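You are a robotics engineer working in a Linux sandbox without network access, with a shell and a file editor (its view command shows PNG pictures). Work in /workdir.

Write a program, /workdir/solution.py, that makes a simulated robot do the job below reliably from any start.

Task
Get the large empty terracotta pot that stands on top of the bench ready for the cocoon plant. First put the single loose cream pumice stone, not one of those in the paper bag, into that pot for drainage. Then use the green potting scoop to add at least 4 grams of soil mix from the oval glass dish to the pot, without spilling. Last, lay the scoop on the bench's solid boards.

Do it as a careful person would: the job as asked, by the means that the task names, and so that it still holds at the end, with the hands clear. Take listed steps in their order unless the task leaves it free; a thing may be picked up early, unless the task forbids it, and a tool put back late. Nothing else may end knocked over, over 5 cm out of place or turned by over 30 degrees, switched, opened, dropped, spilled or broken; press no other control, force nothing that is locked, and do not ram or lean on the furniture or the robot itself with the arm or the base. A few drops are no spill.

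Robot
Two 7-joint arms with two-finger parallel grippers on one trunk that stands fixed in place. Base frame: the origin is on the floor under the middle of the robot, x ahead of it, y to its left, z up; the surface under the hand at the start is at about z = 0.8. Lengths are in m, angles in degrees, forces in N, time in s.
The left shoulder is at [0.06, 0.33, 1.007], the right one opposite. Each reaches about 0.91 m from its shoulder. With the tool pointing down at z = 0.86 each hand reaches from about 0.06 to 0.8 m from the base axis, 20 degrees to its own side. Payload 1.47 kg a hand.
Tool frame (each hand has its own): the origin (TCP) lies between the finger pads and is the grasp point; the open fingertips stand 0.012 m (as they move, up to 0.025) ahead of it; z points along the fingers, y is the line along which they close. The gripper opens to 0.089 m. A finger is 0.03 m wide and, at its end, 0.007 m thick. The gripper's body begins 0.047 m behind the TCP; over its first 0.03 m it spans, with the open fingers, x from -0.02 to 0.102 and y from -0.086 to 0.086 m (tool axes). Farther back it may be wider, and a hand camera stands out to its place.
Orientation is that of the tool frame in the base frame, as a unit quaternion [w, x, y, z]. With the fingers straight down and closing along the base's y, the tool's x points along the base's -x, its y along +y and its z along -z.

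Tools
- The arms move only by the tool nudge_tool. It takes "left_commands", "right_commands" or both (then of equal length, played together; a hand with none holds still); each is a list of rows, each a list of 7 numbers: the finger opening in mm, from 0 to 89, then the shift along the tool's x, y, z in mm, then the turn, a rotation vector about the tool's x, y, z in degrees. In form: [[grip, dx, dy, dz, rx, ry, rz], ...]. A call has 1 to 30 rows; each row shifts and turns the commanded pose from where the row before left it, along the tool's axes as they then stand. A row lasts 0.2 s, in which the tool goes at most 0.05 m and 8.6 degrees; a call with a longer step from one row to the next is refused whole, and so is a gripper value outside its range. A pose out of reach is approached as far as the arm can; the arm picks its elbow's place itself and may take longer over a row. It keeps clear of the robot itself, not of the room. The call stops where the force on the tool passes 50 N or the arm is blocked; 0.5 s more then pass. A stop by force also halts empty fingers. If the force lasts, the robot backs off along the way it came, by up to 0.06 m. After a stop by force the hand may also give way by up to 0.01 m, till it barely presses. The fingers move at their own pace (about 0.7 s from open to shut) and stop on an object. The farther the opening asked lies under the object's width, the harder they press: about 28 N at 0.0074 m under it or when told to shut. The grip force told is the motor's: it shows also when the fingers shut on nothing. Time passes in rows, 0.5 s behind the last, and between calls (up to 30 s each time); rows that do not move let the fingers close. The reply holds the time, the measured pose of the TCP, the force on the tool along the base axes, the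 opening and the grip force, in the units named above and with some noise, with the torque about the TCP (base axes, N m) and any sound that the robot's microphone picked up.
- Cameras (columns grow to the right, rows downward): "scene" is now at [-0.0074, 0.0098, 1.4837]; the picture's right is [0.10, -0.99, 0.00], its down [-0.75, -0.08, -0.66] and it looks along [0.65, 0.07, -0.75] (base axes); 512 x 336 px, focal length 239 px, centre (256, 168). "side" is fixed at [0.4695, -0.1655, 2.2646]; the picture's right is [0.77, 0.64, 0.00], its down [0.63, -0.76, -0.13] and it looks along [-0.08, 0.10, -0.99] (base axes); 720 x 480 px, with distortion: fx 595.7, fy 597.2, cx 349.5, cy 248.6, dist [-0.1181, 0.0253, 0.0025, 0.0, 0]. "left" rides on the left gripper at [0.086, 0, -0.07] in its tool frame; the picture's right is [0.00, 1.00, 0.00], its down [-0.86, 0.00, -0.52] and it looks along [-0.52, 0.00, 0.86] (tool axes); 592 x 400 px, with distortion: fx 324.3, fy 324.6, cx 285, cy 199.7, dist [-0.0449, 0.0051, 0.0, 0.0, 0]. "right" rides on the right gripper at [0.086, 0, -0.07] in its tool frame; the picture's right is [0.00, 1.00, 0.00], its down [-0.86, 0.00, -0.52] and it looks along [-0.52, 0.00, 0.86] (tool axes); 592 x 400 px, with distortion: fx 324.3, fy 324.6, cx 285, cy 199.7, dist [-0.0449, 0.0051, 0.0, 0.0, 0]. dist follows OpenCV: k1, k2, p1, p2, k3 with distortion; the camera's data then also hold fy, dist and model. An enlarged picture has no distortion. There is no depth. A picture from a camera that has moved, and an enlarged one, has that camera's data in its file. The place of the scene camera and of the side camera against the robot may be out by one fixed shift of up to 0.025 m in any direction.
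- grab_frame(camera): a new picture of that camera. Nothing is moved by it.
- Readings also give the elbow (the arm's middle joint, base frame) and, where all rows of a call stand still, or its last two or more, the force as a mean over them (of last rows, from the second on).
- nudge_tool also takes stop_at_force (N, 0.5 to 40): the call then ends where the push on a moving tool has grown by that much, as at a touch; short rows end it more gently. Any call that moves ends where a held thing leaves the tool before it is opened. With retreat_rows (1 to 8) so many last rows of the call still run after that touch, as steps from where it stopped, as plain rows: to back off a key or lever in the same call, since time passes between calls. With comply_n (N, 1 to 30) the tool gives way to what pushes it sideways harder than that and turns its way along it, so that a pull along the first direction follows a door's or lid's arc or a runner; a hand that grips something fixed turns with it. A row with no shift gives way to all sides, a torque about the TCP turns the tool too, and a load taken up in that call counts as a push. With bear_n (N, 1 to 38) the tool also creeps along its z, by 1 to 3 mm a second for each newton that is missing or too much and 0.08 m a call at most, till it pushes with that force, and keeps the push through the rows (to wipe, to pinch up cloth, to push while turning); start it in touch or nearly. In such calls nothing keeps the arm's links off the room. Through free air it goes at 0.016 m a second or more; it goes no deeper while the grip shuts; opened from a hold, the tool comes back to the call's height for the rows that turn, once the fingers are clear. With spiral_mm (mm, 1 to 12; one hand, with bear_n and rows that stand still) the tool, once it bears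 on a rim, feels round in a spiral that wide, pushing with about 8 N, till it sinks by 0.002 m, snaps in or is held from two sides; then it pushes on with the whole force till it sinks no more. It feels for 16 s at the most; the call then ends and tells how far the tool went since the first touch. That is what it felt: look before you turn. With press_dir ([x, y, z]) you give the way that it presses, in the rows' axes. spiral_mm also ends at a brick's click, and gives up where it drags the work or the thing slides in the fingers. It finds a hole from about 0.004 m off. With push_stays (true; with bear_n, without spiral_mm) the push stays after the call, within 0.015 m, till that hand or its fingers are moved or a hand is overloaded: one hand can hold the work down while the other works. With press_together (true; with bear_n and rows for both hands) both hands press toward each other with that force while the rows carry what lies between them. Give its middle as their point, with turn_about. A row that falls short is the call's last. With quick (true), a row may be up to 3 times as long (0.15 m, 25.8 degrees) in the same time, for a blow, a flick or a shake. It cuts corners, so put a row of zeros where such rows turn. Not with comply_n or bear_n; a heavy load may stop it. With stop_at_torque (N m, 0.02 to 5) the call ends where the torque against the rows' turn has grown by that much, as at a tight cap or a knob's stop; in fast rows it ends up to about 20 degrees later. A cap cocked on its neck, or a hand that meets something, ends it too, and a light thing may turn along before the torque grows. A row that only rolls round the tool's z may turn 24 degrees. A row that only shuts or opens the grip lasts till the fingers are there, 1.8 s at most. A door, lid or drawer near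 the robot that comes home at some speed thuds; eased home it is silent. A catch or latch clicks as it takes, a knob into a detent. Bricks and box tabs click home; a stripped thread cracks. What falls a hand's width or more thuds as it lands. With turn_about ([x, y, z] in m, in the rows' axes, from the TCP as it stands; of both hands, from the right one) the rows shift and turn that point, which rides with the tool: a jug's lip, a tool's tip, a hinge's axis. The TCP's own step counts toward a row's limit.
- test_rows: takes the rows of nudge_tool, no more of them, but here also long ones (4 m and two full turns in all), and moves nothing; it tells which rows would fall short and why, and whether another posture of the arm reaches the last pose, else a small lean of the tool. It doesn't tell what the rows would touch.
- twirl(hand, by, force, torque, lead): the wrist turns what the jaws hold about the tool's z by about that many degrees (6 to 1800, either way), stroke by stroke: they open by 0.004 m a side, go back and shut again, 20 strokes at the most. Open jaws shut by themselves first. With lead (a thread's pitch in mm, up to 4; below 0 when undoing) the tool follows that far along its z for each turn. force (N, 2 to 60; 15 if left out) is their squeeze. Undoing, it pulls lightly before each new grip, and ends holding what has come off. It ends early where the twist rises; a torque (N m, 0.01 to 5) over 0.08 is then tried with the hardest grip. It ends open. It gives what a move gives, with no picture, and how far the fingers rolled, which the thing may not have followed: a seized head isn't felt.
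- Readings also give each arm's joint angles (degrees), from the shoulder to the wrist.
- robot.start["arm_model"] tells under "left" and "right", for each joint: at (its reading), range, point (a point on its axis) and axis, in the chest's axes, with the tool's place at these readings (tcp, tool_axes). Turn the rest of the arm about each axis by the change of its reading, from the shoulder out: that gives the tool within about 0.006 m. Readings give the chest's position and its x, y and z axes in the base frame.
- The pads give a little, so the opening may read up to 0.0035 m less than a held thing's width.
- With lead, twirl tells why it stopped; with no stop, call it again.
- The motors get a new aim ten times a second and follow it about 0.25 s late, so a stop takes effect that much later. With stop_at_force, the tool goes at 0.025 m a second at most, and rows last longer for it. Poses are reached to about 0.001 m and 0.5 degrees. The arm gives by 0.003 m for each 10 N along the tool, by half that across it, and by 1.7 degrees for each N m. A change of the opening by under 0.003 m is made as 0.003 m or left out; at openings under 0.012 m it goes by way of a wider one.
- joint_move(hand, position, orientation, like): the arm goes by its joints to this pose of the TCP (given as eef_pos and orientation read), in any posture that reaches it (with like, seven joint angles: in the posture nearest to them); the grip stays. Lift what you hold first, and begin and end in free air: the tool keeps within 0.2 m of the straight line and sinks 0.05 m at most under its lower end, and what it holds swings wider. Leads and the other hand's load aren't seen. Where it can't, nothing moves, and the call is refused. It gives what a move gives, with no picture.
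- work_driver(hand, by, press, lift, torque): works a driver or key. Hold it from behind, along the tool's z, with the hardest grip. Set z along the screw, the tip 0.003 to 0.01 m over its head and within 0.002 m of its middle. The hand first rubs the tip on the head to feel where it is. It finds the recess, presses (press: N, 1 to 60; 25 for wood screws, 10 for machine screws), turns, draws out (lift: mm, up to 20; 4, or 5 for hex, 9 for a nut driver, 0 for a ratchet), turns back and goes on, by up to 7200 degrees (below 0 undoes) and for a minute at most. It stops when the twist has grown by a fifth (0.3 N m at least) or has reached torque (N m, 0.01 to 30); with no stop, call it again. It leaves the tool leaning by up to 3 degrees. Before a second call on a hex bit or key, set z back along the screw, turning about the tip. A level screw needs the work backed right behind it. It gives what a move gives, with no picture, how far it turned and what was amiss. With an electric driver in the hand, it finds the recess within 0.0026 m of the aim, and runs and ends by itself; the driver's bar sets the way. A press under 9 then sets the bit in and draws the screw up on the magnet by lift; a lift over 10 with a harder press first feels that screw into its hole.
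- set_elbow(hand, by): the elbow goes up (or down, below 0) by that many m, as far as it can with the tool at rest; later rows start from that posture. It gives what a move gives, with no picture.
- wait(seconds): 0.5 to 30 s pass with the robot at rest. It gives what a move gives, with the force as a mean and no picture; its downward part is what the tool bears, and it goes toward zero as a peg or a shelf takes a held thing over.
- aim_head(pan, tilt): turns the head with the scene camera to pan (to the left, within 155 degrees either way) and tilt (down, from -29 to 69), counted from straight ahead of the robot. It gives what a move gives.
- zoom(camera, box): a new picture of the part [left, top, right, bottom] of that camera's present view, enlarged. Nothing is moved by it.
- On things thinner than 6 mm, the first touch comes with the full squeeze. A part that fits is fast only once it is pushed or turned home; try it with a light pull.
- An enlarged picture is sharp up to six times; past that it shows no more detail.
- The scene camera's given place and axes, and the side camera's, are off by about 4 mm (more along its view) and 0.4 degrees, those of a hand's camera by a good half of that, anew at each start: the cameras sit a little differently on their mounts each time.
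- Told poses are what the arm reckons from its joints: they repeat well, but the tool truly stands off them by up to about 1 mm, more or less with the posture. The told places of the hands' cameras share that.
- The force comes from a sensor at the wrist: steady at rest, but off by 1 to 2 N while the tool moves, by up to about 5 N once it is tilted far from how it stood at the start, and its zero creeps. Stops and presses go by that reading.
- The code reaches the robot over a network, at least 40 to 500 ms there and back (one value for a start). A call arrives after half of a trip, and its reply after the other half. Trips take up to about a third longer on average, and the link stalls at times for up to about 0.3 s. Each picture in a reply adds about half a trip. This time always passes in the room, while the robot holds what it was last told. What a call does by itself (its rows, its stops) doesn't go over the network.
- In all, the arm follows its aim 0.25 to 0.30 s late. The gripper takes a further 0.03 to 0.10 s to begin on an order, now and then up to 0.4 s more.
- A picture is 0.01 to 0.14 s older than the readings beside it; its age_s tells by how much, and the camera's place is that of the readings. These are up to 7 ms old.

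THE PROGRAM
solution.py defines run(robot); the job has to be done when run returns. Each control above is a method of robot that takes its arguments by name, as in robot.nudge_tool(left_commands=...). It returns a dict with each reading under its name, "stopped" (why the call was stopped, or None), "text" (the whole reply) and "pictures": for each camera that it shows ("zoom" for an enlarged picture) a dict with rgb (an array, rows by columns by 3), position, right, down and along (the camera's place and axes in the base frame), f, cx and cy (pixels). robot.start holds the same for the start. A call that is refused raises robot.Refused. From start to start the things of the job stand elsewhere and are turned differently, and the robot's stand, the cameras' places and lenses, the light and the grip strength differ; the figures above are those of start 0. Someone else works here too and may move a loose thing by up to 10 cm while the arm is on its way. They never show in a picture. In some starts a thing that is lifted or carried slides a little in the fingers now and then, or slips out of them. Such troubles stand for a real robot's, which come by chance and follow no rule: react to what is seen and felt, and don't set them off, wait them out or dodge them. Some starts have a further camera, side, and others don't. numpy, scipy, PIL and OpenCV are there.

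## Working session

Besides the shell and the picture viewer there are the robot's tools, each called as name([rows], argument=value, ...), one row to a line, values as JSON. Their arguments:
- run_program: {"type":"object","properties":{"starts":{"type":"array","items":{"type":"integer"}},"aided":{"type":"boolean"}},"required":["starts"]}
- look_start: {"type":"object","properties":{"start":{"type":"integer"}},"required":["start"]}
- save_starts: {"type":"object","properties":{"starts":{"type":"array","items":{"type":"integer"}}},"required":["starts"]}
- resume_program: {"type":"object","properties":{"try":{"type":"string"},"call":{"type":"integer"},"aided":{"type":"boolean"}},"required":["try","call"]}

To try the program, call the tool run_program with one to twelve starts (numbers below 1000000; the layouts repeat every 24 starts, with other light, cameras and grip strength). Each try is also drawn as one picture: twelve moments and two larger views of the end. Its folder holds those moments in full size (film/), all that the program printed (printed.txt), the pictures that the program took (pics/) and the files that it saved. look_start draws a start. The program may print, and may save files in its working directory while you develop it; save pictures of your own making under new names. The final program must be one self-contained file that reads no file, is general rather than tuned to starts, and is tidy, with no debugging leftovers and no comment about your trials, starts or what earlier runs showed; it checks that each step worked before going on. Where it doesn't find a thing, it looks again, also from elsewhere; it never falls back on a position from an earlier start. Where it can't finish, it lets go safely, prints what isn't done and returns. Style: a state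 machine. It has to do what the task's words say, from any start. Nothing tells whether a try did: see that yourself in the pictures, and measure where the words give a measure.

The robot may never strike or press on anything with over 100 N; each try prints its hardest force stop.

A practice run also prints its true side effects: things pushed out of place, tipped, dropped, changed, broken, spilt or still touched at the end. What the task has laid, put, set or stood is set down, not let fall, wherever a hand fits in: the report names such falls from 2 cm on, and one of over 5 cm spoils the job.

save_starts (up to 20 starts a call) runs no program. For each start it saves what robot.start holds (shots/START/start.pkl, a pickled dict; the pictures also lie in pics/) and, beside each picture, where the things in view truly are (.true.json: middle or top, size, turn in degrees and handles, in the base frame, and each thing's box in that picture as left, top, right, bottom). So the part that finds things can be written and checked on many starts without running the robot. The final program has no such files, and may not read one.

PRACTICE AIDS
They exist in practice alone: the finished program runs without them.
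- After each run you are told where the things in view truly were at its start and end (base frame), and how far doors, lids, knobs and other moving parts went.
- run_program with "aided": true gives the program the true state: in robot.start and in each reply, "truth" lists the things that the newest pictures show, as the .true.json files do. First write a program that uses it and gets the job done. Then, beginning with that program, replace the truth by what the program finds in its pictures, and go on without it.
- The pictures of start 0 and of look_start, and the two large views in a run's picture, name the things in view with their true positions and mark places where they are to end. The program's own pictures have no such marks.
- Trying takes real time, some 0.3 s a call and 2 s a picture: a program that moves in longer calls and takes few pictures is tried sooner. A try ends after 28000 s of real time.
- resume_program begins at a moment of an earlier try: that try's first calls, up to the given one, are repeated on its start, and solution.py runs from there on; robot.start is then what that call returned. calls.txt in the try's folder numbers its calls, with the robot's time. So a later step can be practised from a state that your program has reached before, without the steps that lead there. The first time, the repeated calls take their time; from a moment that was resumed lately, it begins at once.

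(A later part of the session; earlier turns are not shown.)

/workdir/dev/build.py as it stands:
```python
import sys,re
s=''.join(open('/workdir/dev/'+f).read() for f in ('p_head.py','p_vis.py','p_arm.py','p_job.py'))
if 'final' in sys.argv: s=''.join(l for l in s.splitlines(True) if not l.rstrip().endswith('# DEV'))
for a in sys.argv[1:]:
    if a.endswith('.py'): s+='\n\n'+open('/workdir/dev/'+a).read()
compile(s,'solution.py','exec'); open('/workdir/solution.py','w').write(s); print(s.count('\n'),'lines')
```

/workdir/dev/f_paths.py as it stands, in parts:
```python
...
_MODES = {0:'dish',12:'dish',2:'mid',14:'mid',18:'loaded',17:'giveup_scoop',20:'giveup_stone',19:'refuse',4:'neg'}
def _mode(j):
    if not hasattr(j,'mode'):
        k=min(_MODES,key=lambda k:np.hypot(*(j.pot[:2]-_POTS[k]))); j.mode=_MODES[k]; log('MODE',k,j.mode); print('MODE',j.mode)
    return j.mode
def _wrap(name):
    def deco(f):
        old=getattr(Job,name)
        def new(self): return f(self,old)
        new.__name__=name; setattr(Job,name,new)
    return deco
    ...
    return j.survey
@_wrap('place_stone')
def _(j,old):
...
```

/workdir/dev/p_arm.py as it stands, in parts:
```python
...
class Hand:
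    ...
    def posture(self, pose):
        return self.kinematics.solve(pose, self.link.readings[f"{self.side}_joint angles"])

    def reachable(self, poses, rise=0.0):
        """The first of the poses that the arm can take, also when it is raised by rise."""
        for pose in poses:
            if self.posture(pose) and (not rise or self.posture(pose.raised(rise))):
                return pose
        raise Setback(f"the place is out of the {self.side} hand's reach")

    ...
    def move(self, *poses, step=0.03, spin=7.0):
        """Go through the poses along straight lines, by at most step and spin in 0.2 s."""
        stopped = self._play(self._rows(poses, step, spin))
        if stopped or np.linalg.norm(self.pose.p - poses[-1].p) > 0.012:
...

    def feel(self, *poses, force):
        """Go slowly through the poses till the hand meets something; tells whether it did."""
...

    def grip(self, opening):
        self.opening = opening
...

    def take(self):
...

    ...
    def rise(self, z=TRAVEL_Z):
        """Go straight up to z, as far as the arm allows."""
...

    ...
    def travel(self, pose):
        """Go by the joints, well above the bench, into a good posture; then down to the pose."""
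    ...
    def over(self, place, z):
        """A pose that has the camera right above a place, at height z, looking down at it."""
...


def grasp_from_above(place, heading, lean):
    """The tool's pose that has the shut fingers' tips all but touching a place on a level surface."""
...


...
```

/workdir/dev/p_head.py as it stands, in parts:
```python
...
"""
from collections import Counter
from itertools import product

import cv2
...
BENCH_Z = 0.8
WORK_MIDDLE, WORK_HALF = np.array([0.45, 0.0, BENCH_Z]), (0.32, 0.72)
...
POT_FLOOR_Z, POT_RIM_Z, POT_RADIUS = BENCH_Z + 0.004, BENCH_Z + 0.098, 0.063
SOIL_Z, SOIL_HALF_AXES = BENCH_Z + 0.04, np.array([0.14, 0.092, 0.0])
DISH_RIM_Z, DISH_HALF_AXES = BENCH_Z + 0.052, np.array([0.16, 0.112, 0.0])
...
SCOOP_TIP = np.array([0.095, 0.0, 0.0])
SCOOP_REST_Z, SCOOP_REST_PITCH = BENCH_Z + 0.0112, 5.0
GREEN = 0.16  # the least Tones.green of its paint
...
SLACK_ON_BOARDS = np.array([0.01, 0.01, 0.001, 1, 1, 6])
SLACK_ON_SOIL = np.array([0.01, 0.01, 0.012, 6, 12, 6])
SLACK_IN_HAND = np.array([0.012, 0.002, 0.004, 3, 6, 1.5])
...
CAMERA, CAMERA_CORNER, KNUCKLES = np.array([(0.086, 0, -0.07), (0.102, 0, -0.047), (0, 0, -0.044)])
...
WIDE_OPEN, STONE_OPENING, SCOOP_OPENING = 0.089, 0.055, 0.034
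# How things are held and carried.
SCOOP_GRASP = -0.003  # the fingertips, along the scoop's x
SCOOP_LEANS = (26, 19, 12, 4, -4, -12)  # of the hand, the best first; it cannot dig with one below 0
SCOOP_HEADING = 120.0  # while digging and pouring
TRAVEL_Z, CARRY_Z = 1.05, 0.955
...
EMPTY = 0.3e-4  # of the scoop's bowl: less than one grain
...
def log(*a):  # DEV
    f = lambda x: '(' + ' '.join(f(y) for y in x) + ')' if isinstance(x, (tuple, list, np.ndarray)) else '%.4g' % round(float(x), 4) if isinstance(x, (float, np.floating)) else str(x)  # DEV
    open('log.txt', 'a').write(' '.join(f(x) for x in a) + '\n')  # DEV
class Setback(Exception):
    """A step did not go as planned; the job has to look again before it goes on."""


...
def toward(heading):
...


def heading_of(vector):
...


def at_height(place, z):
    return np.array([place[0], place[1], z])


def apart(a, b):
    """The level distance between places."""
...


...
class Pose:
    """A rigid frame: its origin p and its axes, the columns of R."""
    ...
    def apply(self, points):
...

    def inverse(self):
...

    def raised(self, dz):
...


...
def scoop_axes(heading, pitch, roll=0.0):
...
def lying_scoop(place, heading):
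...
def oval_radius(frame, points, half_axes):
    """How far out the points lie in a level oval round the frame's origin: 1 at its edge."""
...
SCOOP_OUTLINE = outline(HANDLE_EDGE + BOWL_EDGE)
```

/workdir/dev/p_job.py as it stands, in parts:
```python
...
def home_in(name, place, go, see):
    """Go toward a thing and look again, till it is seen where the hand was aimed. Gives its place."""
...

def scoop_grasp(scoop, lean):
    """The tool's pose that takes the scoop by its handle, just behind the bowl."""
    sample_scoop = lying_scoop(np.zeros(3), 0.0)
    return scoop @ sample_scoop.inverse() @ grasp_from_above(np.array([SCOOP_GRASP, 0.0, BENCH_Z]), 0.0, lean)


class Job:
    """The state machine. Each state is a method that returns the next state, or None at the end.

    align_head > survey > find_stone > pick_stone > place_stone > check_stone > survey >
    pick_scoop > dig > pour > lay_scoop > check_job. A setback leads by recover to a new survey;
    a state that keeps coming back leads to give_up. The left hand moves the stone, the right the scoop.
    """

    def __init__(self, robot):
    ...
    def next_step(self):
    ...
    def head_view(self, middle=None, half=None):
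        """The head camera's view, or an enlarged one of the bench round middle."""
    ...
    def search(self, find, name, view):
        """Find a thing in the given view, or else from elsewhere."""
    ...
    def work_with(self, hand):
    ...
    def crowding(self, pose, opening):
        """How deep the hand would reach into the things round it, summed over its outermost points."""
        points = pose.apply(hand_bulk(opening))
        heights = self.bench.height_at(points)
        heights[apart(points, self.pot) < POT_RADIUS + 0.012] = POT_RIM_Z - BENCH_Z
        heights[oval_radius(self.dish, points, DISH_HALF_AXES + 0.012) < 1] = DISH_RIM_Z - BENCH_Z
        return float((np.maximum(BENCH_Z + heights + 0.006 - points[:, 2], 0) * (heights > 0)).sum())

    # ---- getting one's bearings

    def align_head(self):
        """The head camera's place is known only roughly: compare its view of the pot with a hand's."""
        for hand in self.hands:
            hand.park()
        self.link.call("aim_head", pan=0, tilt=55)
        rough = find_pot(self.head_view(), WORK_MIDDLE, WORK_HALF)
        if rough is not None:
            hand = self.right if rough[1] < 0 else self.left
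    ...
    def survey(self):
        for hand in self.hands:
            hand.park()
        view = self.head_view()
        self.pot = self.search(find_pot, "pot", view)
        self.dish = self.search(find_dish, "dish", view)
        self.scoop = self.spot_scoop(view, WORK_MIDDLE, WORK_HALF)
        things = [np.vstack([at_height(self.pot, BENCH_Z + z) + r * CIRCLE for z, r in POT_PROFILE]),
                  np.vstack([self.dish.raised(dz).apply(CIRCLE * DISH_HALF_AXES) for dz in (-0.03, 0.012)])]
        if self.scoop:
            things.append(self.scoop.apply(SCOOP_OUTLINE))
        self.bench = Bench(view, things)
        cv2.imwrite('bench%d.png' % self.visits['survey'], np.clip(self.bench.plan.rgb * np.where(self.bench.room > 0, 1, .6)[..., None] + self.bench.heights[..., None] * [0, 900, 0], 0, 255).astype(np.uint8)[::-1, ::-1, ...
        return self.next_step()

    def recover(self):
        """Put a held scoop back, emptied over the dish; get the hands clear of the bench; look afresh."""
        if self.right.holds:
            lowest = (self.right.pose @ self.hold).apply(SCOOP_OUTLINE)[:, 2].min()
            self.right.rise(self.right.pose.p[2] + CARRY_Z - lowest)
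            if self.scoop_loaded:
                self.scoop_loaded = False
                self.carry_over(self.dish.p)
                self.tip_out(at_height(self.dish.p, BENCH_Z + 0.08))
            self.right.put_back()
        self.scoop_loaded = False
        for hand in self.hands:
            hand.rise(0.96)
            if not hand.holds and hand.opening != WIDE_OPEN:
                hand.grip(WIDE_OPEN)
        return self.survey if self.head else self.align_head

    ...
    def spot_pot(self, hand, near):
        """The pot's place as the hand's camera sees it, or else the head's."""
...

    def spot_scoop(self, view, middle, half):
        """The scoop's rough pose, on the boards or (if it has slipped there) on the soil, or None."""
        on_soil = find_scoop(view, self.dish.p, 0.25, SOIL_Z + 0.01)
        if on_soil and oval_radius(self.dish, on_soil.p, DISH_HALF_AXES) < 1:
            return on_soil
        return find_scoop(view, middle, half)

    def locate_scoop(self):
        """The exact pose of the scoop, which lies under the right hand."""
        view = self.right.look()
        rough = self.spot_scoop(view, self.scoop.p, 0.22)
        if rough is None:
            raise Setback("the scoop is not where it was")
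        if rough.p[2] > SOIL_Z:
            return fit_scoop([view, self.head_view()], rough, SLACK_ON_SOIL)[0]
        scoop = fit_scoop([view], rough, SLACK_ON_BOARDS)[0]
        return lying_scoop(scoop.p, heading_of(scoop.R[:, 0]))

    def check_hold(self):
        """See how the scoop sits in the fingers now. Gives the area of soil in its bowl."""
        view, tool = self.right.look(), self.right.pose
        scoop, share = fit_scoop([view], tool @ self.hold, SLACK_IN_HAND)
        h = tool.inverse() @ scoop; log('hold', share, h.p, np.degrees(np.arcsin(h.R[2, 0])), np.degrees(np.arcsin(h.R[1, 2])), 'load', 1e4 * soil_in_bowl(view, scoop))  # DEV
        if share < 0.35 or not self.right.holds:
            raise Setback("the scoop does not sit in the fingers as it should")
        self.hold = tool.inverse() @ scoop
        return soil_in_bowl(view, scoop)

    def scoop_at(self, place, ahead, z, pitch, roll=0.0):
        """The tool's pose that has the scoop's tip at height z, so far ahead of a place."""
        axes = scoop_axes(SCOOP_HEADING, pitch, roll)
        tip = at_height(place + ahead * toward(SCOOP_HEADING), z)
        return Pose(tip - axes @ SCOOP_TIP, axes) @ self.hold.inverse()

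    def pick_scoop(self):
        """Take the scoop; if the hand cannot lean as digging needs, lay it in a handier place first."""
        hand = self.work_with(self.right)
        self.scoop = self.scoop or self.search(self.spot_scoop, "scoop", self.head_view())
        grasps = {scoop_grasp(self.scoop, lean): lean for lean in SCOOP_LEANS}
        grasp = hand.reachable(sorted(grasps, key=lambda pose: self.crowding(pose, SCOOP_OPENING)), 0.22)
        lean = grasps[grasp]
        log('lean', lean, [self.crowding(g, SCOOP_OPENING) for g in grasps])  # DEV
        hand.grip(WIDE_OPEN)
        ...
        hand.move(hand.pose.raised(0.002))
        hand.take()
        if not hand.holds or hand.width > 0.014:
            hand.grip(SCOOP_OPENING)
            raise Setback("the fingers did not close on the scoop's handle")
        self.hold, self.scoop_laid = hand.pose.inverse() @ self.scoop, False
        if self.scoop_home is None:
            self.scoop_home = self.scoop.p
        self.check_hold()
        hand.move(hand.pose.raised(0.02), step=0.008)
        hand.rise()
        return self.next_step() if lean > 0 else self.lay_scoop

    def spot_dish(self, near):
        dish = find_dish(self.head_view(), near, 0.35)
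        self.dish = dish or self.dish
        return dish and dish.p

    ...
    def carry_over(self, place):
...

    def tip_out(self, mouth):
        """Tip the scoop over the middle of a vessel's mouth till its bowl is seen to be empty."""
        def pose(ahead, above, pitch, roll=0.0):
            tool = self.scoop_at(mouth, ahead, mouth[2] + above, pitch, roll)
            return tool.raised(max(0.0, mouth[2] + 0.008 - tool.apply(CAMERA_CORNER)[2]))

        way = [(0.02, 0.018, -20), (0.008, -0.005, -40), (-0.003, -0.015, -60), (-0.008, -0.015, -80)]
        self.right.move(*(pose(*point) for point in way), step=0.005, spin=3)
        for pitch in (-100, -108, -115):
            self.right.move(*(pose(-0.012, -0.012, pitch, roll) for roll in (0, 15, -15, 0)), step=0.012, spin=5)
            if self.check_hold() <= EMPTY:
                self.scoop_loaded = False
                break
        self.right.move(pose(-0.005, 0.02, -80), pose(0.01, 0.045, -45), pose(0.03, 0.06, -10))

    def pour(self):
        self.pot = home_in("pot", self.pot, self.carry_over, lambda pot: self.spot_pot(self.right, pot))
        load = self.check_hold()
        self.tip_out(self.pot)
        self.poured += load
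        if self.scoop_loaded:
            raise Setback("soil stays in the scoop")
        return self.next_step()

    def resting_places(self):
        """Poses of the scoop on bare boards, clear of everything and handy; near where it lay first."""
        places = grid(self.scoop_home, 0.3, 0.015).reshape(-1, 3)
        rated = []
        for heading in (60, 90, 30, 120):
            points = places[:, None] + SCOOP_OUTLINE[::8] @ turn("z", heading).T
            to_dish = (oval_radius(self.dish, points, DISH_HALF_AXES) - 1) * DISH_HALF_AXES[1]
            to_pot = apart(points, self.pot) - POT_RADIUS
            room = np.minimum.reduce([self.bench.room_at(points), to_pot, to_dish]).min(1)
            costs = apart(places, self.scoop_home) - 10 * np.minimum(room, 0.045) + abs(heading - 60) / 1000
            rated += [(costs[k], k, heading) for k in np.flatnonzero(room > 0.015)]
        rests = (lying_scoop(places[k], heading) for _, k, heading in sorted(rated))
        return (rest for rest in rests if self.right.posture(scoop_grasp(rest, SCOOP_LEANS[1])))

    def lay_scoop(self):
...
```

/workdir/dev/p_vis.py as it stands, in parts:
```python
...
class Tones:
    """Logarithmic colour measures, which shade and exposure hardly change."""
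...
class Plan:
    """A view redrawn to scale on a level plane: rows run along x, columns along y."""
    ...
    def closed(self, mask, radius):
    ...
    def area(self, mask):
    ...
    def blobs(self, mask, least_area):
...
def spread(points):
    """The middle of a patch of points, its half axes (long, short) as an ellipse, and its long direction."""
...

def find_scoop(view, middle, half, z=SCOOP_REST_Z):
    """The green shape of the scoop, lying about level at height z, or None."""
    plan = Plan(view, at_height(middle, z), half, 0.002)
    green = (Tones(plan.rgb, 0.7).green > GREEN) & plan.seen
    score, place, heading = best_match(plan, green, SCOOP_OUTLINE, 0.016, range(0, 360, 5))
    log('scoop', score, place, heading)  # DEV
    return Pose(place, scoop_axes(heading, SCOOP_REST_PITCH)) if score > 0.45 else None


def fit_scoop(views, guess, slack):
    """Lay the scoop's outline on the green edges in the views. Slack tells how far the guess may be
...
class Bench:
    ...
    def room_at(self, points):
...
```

View /tmp/m.png

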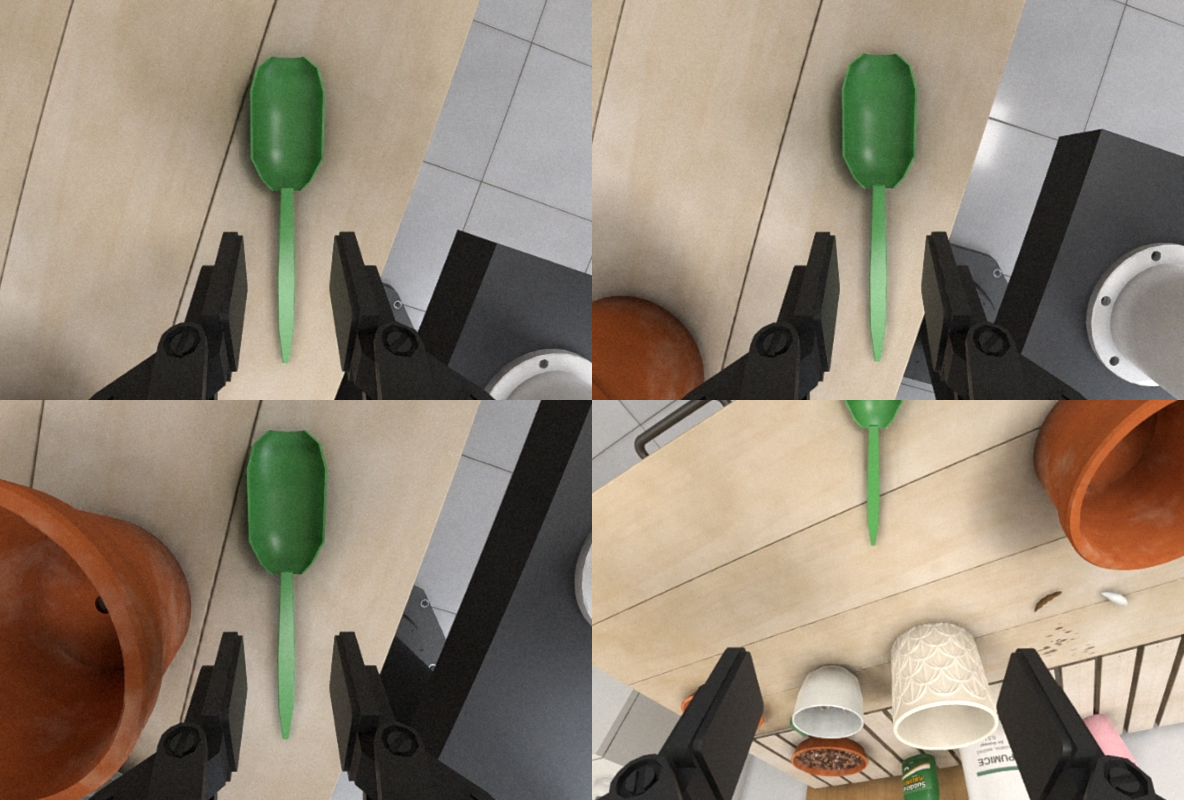

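```bash
cd /workdir/dev; cp -r ../dev ../dev_bak2; grep -h '^lean' ../runs/01[789]_*/log.txt | awk '{print $2,$3,$4,$5,$6}' | sort | uniq -c; sed -n '/== lay_scoop/,$p' ../runs/017_start130/log.txt | cut -c1-150 | head -40; grep -B3 -h 'left hand lost' ../runs/0[12]*/log.txt | cut -c1-130 | head -50
```

```text
      1 12 (0.0273 0.0231 0 0
      1 12 (0.0399 0.036 0 0)
      1 19 (0 0 0 0
      2 19 (0 0 0 0)
      2 26 (0 0 0 0
     19 26 (0 0 0 0)
      2 4 (0 0 0 0)
== lay_scoop 113.4
  nudge t 116.7 right (0.3322 -0.4655 0.8663) w 0.0092 F (1.9 -1.2 0.3) (-20 -7 -21 143 21 67 -142) None
hold 1 (-0.0025 -0.0001 0.0135) 25.11 -0.4707 load 0
  nudge t 117.8 right (0.331 -0.4639 0.8439) w 0.0092 F (1.6 -1.6 -0.7) (-20 -5 -22 145 23 63 -145) None
  nudge t 119 right (0.332 -0.4647 0.8385) w 0.0092 F (1.8 -1.3 0.2) (-20 -4 -22 145 24 62 -146) stopped in row 3 (right hand): the force on the tool 
!! the scoop did not come to rest on the boards
== recover 119
  nudge t 120.6 left (0.44 0.4998 1.159) w 0.0888 F (0.5 0.1 -0.3) (3 -10 -24 95 -4 94 -20) None
  nudge t 122.3 right (0.3322 -0.4648 0.9801) w 0.0092 F (2.5 -1.7 -0.2) (-20 -18 -21 133 16 84 -133) None
== survey 122.3
  nudge t 123.5 right (0.3315 -0.4645 1.05) w 0.0092 F (1.7 -1.1 -0.7) (-20 -21 -20 124 16 95 -129) None
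  joint t 126.5 right (0.4403 -0.4996 1.16) w 0.0092 (-10 -10 -12 95 -2 94 -22) None
pot 0.8063 (0.4239 -0.2101 0.898)
dish 0.8989 (0.39 0.048 0.84) 90
== lay_scoop 126.5
  nudge t 131.8 right (0.3322 -0.4788 0.8642) w 0.0088 F (1.3 -1.6 0.3) (5 -8 -48 142 18 66 -142) None
hold 1 (-0.0072 0.0002 0.014) 33.07 -0.3725 load 0
  nudge t 133.1 right (0.3325 -0.4783 0.8469) w 0.0088 F (2 -1.6 0.3) (5 4 -51 138 29 72 -154) None
  nudge t 134.5 right (0.3326 -0.4783 0.839) w 0.0088 F (1.9 -2 0.9) (4 6 -51 138 31 72 -156) stopped in row 4 (right hand): the force on the tool cha
!! the scoop did not come to rest on the boards
== recover 134.5
  nudge t 135.3 left (0.4401 0.4997 1.16) w 0.0888 F (0.4 -0.1 0) (3 -10 -24 95 -4 94 -20) None
  nudge t 136.9 right (0.3328 -0.4776 0.9799) w 0.0088 F (2.4 -1.1 0.1) (3 -16 -47 129 17 88 -135) None
== survey 136.9
  nudge t 138.2 right (0.3331 -0.4772 1.05) w 0.0088 F (2.4 -1.4 -0.1) (3 -19 -45 120 16 98 -128) None
  joint t 140.9 right (0.4247 -0.5009 1.142) w 0 (3 -18 -24 106 -5 86 -32) stopped (right hand): the held thing left the tool; the commanded pose is n
!! the right hand's move was cut short: stopped (right hand): the held thing left the tool; the commanded pose is now the measured one
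== recover 140.9
  nudge t 141.7 left (0.4402 0.4997 1.16) w 0.0888 F (0.5 0 0) (3 -10 -24 95 -4 94 -20) None
  nudge t 143.2 right (0.4229 -0.5029 1.143) w 0.0888 F (-0.3 0.1 0.3) (3 -19 -24 106 -5 86 -33) None
== survey 143.2
  joint t 144.3 right (0.4396 -0.5002 1.16) w 0.0888 (2 -10 -22 95 -4 94 -20) None
pot 0.8067 (0.4239 -0.2101 0.898)
dish 0.9006 (0.39 0.048 0.84) 90
scoop 0.8914 (0.408 -0.552 0.8112) 30
== pick_scoop 144.3
lean 26 (0 0 0 0)
  nudge t 146.7 right (0.4402 -0.5001 1.16) w 0.0888 F (-0.1 -0.2 0.1) (2 -10 -22 95 -4 94 -20) None
  joint t 148.7 right (0.3966 -0.559 1.05) w 0.0888 (-18 -23 -25 128 17 65 -78) None
  nudge t 149.6 right (0.3955 -0.5587 1.03) w 0.0888 F (0.6 -1.4 0.6) (-18 -23 -25 132 17 62 -79) None
  nudge t 26.2 left (0.3451 0.2757 0.8344) w 0.0233 F (-0.4 0.1 4.9) (9 -22 2 163 1 39 -16) None
  truth (pumic (0.345 0.274 0.811) -56 27) (large (0.45 -0.2 0.849) -90 0) (green (0.341 -0.435 0.804) -72 5) (oval  (0.44 0.05 0.
  nudge t 27.6 left (0.3431 0.2756 0.8482) w 0 F (0 0.4 0.3) (9 -25 2 162 1 43 -16) stopped in row 3 (left hand): the held thing l
!! the left hand lost what it held
--
  nudge t 27.3 left (0.3456 0.2734 0.8311) w 0.0548 F (-0.2 0.2 0) (9 -21 3 163 2 38 -15) None
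  nudge t 28.8 left (0.3456 0.2736 0.8323) w 0.0264 F (-1.1 0.6 2) (9 -22 3 163 2 39 -15) None
  nudge t 30.2 left (0.3454 0.2732 0.8505) w 0 F (-0.1 0.1 -0.2) (9 -25 3 162 2 43 -15) stopped in row 3 (left hand): the held thi
!! the left hand lost what it held
--
  nudge t 22.6 left (0.5347 0.1814 0.8716) w 0.0547 F (0.2 0.1 -0.2) (14 12 3 119 -1 49 -59) None
  nudge t 25.4 left (0.5348 0.1816 0.8322) w 0.0547 F (-0.2 0.1 0) (14 16 3 120 -1 44 -58) None
  nudge t 26.6 left (0.5375 0.1789 0.844) w 0.0019 F (-4.8 -0.6 18.8) (14 15 4 120 -1 44 -58) None
!! the left hand lost what it held
--
  nudge t 38.2 left (0.3328 0.1089 0.9595) w 0.0284 F (-0.1 0 0.1) (4 -20 26 135 20 71 48) None
  nudge t 39.5 left (0.3328 0.1093 0.9594) w 0.05 F (-0.2 -0.2 0.1) (4 -20 26 135 20 71 47) None
  nudge t 41 left (0.3328 0.1093 0.9594) w 0 F (-0.1 -0.1 0.1) (4 -20 26 135 20 71 47) None
!! the left hand lost what it held
--
  nudge t 31.6 left (0.3908 0.1016 0.9591) w 0.0288 F (-0.3 0.1 -0.2) (-2 -15 34 131 9 62 19) None
  nudge t 32.6 left (0.3907 0.1016 0.9592) w 0.0504 F (-0.2 0.1 0) (-2 -15 34 131 9 62 19) None
  nudge t 33.8 left (0.3907 0.1016 0.9592) w 0 F (-0.4 0.1 0) (-2 -15 34 131 9 62 19) None
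!! the left hand lost what it held
--
  nudge t 29.8 left (0.351 0.1575 0.9597) w 0.0288 F (0.2 0.2 -0.4) (-1 -29 28 142 14 65 11) None
  nudge t 31 left (0.3511 0.1574 0.9601) w 0.05 F (0.4 -0.1 0.2) (-1 -29 28 142 14 65 11) None
  nudge t 32.2 left (0.3511 0.1574 0.9601) w 0 F (-0.1 0.1 0.2) (-1 -29 28 142 14 65 11) None
!! the left hand lost what it held
--
  nudge t 30.8 left (0.3906 0.1025 0.9599) w 0.0292 F (-0.3 0.2 -0.1) (-9 -17 41 131 12 62 47) None
  nudge t 31.8 left (0.3905 0.1024 0.9599) w 0.0496 F (-0.3 0.1 0) (-9 -17 41 131 12 62 47) None
  nudge t 33 left (0.3905 0.1025 0.9599) w 0 F (-0.3 0 0) (-9 -17 41 131 12 62 47) None
!! the left hand lost what it held
--
  nudge t 30 left (0.3529 0.1577 0.961) w 0.0288 F (0 0.1 0.2) (-0 -29 28 142 14 64 11) None
  nudge t 31 left (0.3531 0.1575 0.9608) w 0.0504 F (0 0.1 0.2) (-0 -29 28 142 14 64 11) None
  nudge t 32.2 left (0.3531 0.1576 0.9608) w 0 F (0 0.1 0.1) (-0 -29 28 142 14 64 11) None
!! the left hand lost what it held
```

```bash
cd /workdir/dev; python - <<'E'
import re
def sub(f,a,b,n=1):
    s=open(f).read(); assert s.count(a)==n,(f,a,s.count(a)); open(f,'w').write(s.replace(a,b))
sub('p_head.py','''from collections import Counter
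''','''from collections import Counter
from contextlib import suppress
''')
sub('p_head.py','SLACK_ON_SOIL = np.array([0.01, 0.01, 0.012, 6, 12, 6])','SLACK_FALLEN = np.array([0.01, 0.005, 0.01, 20, 8, 3])')
sub('p_head.py','''SCOOP_GRASP = -0.003  # the fingertips, along the scoop's x
SCOOP_LEANS = (26, 19, 12, 4, -4, -12)  # of the hand, the best first; it cannot dig with one below 0
''','''SCOOP_GRASP, SCOOP_LEANS = (-0.003, 0.0), (26, 19, 12, 4)  # to dig: the fingertips' x and y on it, the hand's lean
SPARE_GRASPS, SPARE_LEANS = ((-0.03, 0.0), (-0.05, 0.0), (-0.07, 0.0), (0.06, 0.017), (0.06, -0.017)), (-4, -12)
''')
sub('p_head.py','''class Setback(Exception):''','''

class Setback(Exception):''')
sub('p_head.py','''+ '\\n')  # DEV
''','''+ '\\n')  # DEV
''')
sub('p_vis.py','''def find_scoop(view, middle, half, z=SCOOP_REST_Z):
    """The green shape of the scoop, lying about level at height z, or None."""
    plan = Plan(view, at_height(middle, z), half, 0.002)''','''def find_scoop(view, middle, half):
    """The green shape of the scoop, taken to lie on the boards, or None."""
    plan = Plan(view, at_height(middle, SCOOP_REST_Z), half, 0.002)''')
sub('p_vis.py','''    return Pose(place, scoop_axes(heading, SCOOP_REST_PITCH)) if score > 0.45 else None
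''','''    return lying_scoop(place, heading) if score > 0.45 else None


def sight_scoop(view, near):
    """Points in line with the handle's end and with the bowl of a scoop that lies any way; or None."""
    plan = Plan(view, at_height(near, SOIL_Z), 0.22, 0.001)
    green = plan.closed((Tones(plan.rgb, 1.0).green > GREEN) & plan.seen, 0.004)
    sights = []
    for patch in plan.blobs(green, 10e-4):
        points = plan.points[patch]
        middle, (length, width), direction = spread(points)
        along = (points - middle) @ direction
        along *= np.sign((along ** 3).sum())
        log('patch', 1e4 * plan.area(patch), middle, length, width)  # DEV
        if 2.5 * width < length < 0.16 and apart(middle, near) < 0.13:
            sights.append(np.array([points[along > along.max() - 0.003].mean(0), middle]))
    return min(sights, key=lambda sight: apart(sight[1], near), default=None)


def place_scoop(views, sights):
    """The scoop's pose from two views, whose cameras stand apart across its length."""
    normals = [np.cross(*(sight - view.eye)) for view, sight in zip(views, sights)]
    axis = np.cross(*normals)
    axis *= np.sign(axis @ (sights[0][1] - sights[0][0])) / np.linalg.norm(axis)
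    ray = sights[0][0] - views[0].eye
    end = views[0].eye + ray * (normals[1] @ (views[1].eye - views[0].eye)) / (normals[1] @ ray)
    guess = Pose(end + SCOOP_TIP[0] * axis, scoop_axes(heading_of(axis), pitch_of(axis)))
    scoop, share = fit_scoop(views, guess, SLACK_FALLEN)
    log('placed', guess.p, heading_of(axis), pitch_of(axis), '->', scoop.p, heading_of(scoop.R[:, 0]), pitch_of(scoop.R[:, 0]), pitch_of(scoop.R[:, 1]), share)  # DEV
    if share < 0.35:
        raise Setback("it is not clear how the scoop lies")
    return Pose(scoop.p, scoop_axes(heading_of(scoop.R[:, 0]), pitch_of(scoop.R[:, 0])))
''')
sub('p_head.py','''def at_height(place, z):''','''def pitch_of(direction):
    return float(np.degrees(np.arcsin(direction[2])))


def at_height(place, z):''')

s=open('p_job.py').read()
a=s.index('def scoop_grasp('); b=s.index('class Job:')
s=s[:a]+'''def scoop_grasp(scoop, lean, spot=SCOOP_GRASP):
    """The tool's pose that takes the scoop at a spot; as a rule by its handle, just behind the bowl."""
    return scoop @ lying_scoop(np.zeros(3), 0.0).inverse() @ grasp_from_above(at_height(spot, BENCH_Z), 0.0, lean)


'''+s[b:]
s=s.replace("self.scoop = self.spot_scoop(view, WORK_MIDDLE, WORK_HALF)","self.scoop = find_scoop(view, WORK_MIDDLE, WORK_HALF)")
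a=s.index('    def spot_scoop('); b=s.index('    def check_hold(')
s=s[:a]+'''    def locate_scoop(self):
        """The exact pose of the scoop, which lies on the boards under the right hand."""
        view = self.right.look()
        rough = find_scoop(view, self.scoop.p, 0.22)
        if rough is None:
            raise Setback("the scoop is not where it was")
        scoop = fit_scoop([view], rough, SLACK_ON_BOARDS)[0]
        return lying_scoop(scoop.p, heading_of(scoop.R[:, 0]))

    def locate_fallen_scoop(self):
        """The pose of a scoop that may lie on or in something, from two views by the right hand."""
        def look(place):
            self.right.travel(self.right.over(place, 1.2))
            view = self.right.look()
            return view, sight_scoop(view, place)

        for place in ([self.scoop.p] if self.scoop else []) + [self.pot, self.dish.p]:
            view, sight = look(place)
            if sight is not None:
                across = toward(heading_of(sight[1] - sight[0]) + 90)
                across *= np.sign(across @ (view.eye - sight[1]))
                other_view, other_sight = look(view.eye - 0.08 * across)
                if other_sight is not None:
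                    return place_scoop([view, other_view], [sight, other_sight])
        return self.search(find_scoop, "scoop", self.head_view())

'''+s[b:]
a=s.index('    def pick_scoop('); b=s.index('    def spot_dish(')
s=s[:a]+'''    def digging_lean(self, scoop):
        """The lean for a grasp to dig with; None if the scoop does not lie free, or is out of such reach."""
        if self.clearance(scoop.apply(SCOOP_OUTLINE)).min() > 0:
            for lean in SCOOP_LEANS:
                grasp = scoop_grasp(scoop, lean)
                if not self.crowding(grasp, SCOOP_OPENING) and self.right.reaches(grasp, 0.22):
                    return lean
        return None

    def take_scoop(self, grasp):
        hand = self.right
        if hand.feel(grasp.raised(-0.008), force=4) and hand.pose.p[2] > grasp.p[2] + 0.008:
            raise Setback("the fingers met something on their way down")
        hand.move(hand.pose.raised(0.002))
        hand.take()
        if not hand.holds or hand.width > 0.014:
            hand.grip(SCOOP_OPENING)
            raise Setback("the fingers did not close on the scoop")
        self.hold, self.scoop_laid = hand.pose.inverse() @ self.scoop, False
        if self.scoop_home is None:
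            self.scoop_home = self.scoop.p
        hand.move(hand.pose.raised(0.02), step=0.008)
        hand.rise()

    def pick_scoop(self):
        hand = self.work_with(self.right)
        lean = self.scoop and self.digging_lean(self.scoop)
        log('lean', lean)  # DEV
        if not lean:
            return self.fetch_scoop
        hand.grip(WIDE_OPEN)
        hand.travel(scoop_grasp(self.scoop, lean).raised(0.2))
        for height in (0.07, 0.03):
            aimed, self.scoop = self.scoop, self.locate_scoop()
            log('scoop at', self.scoop.p, heading_of(self.scoop.R[:, 0]))  # DEV
            if apart(aimed.apply(SCOOP_OUTLINE), self.scoop.apply(SCOOP_OUTLINE)).max() > 0.035:
                return self.pick_scoop
            hand.opening = SCOOP_OPENING
            hand.move(scoop_grasp(self.scoop, lean).raised(height))
        self.take_scoop(scoop_grasp(self.scoop, lean))
        return self.next_step()

    def fetch_scoop(self):
        """Take a scoop that lies awkwardly wherever the hand has room; unless that suits digging, lay it down anew."""
        hand = self.work_with(self.right)
        hand.grip(WIDE_OPEN)
        self.scoop = self.locate_fallen_scoop()
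        choices = product((SCOOP_GRASP, *SPARE_GRASPS), SCOOP_LEANS + SPARE_LEANS)
        grasps = {scoop_grasp(self.scoop, lean, spot): (spot, lean) for spot, lean in choices}
        grasp = hand.reachable(sorted(grasps, key=lambda pose: self.crowding(pose, SCOOP_OPENING)), 0.15)
        spot, lean = grasps[grasp]
        log('fetch', spot, lean, self.crowding(grasp, SCOOP_OPENING))  # DEV
        hand.grip(SCOOP_OPENING)
        hand.travel(grasp.raised(0.08))
        self.take_scoop(grasp)
        return self.next_step() if spot == SCOOP_GRASP and lean in SCOOP_LEANS else self.lay_scoop

'''+s[b:]
s=s.replace('''        heights[oval_radius(self.dish, points, DISH_HALF_AXES + 0.012) < 1] = DISH_RIM_Z - BENCH_Z
''','''        heights[oval_radius(self.dish, points, DISH_HALF_AXES + 0.012) < 1] = DISH_RIM_Z - BENCH_Z
        heights[oval_radius(self.dish, points, SOIL_HALF_AXES) < 0.9] = 0.0
''')
s=s.replace('''    # ---- getting one's bearings
''','''    def clearance(self, points):
        """About how far the points lie from the pot and the dish."""
        to_dish = (oval_radius(self.dish, points, DISH_HALF_AXES) - 1) * DISH_HALF_AXES[1]
        return np.minimum(to_dish, apart(points, self.pot) - POT_RADIUS)

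    # ---- getting one's bearings
''')
s=s.replace('''            to_dish = (oval_radius(self.dish, points, DISH_HALF_AXES) - 1) * DISH_HALF_AXES[1]
            to_pot = apart(points, self.pot) - POT_RADIUS
            room = np.minimum.reduce([self.bench.room_at(points), to_pot, to_dish]).min(1)
''','''            room = np.minimum(self.bench.room_at(points), self.clearance(points)).min(1)
''')
s=s.replace("return (rest for rest in rests if self.right.posture(scoop_grasp(rest, SCOOP_LEANS[1])))","return filter(self.digging_lean, rests)")
s=s.replace('''        self.check_hold()
        down = self.scoop @ self.hold.inverse()''','''        with suppress(Setback):  # an odd grasp may hide the scoop; the touch tells enough then
            self.check_hold()
        down = self.scoop @ self.hold.inverse()''')
s=s.replace('''                self.tip_out(at_height(self.dish.p, BENCH_Z + 0.08))
''','''                rocks = [(0.885, -25, 0), (0.865, -55, 0), (0.865, -55, 25), (0.865, -55, -25), (0.915, -25, 0)]
                self.right.move(*(self.scoop_at(self.dish.p, -0.02, *rock) for rock in rocks), step=0.008, spin=4)
                log('left in the bowl', 1e4 * self.check_hold())  # DEV
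''')
a=s.index('    def tip_out('); b=s.index('    def resting_places(')
s=s[:a]+'''    def pour(self):
        """Tip the scoop over the middle of the pot's mouth till its bowl is seen to be empty."""
        def pose(ahead, above, pitch, roll=0.0):
            tool = self.scoop_at(self.pot, ahead, POT_RIM_Z + above, pitch, roll)
            return tool.raised(max(0.0, POT_RIM_Z + 0.008 - tool.apply(CAMERA_CORNER)[2]))

        hand = self.right
        self.pot = home_in("pot", self.pot, self.carry_over, lambda pot: self.spot_pot(hand, pot))
        load = self.check_hold()
        way = [(0.02, 0.018, -20), (0.008, -0.005, -40), (-0.003, -0.015, -60), (-0.008, -0.015, -80)]
        hand.move(*(pose(*point) for point in way), step=0.005, spin=3)
        for pitch in (-100, -108, -115):
            hand.move(*(pose(-0.012, -0.012, pitch, roll) for roll in (0, 15, -15, 0)), step=0.012, spin=5)
            left_over = self.check_hold()
            if left_over <= EMPTY:
                break
        self.poured, self.scoop_loaded = self.poured + load - left_over, left_over > EMPTY
        hand.move(pose(-0.005, 0.02, -80), pose(0.01, 0.045, -45), pose(0.03, 0.06, -10))
        if self.scoop_loaded:
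            raise Setback("soil stays in the scoop")
        return self.next_step()

'''+s[b:]
open('p_job.py','w').write(s)
sub('p_arm.py','''    def reachable(self, poses, rise=0.0):
        """The first of the poses that the arm can take, also when it is raised by rise."""
        for pose in poses:
            if self.posture(pose) and (not rise or self.posture(pose.raised(rise))):
''','''    def reaches(self, pose, rise=0.0):
        """Whether the arm can take the pose, also when it is raised by rise."""
        return bool(self.posture(pose) and (not rise or self.posture(pose.raised(rise))))

    def reachable(self, poses, rise=0.0):
        """The first of the poses that the arm reaches."""
        for pose in poses:
            if self.reaches(pose, rise):
''')

s=open('f_paths.py').read()
s=s[:s.index('_MODES')]+"_MODES = {0:'pot40',12:'pot100',2:'near',14:'mouth',18:'rim1',17:'loaded',20:'rim2',19:'dish',4:'shoulder'}\n"+s[s.index('def _mode'):s.index("@_wrap('place_stone')")]+'''
def _drop(j,*poses):
    j.right.move(*poses,step=0.012,spin=4); j.right.grip(0.03); j.right.grip(0.0); raise Setback('FAULT')
def _held(j,p,h,pitch): return Pose(p,scoop_axes(h,pitch))@j.hold.inverse()
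@_wrap('dig')
def _(j,old):
    if j.visits['dig']==1 and j.mode not in ('loaded',):
        h=j.right; S=j.scoop_at
        if j.mode=='near':
            g=_held(j,at_height(j.pot+[-0.085,-0.03,0],0.92),-75,5); h.travel(g.raised(.1)); _drop(j,g)
        if j.mode=='shoulder':
            g=_held(j,[0.33,-0.33,0.98],0,-25); h.travel(g); _drop(j,_held(j,[0.30,-0.33,0.88],0,-25))
        h.travel(S(j.dish.p,-0.06,0.97,-20))
        if j.mode=='dish': _drop(j,S(j.dish.p,0.06,0.93,-20))
        if j.mode=='rim1': _drop(j,S(j.dish.p,-0.08,0.93,0))
        if j.mode=='rim2': _drop(j,S(j.dish.p+[0.08,0.02,0],0.12,0.93,0))
        j.carry_over(j.pot)
        if j.mode=='mouth': _drop(j,S(j.pot,0.075,0.93,0))
        if j.mode=='pot40': _drop(j,S(j.pot,0.008,0.893,-40))
        if j.mode=='pot100': _drop(j,S(j.pot,0.008,0.893,-40),S(j.pot,-0.008,0.905,-90))
    return old(j)
@_wrap('pour')
def _(j,old):
    if j.visits['pour']==1 and j.mode=='loaded':
        j.carry_over(j.pot); raise Setback('FAULT')
    return old(j)
'''
open('f_paths.py','w').write(s)
E
python build.py f_paths.py
```

```text
1284 lines
```

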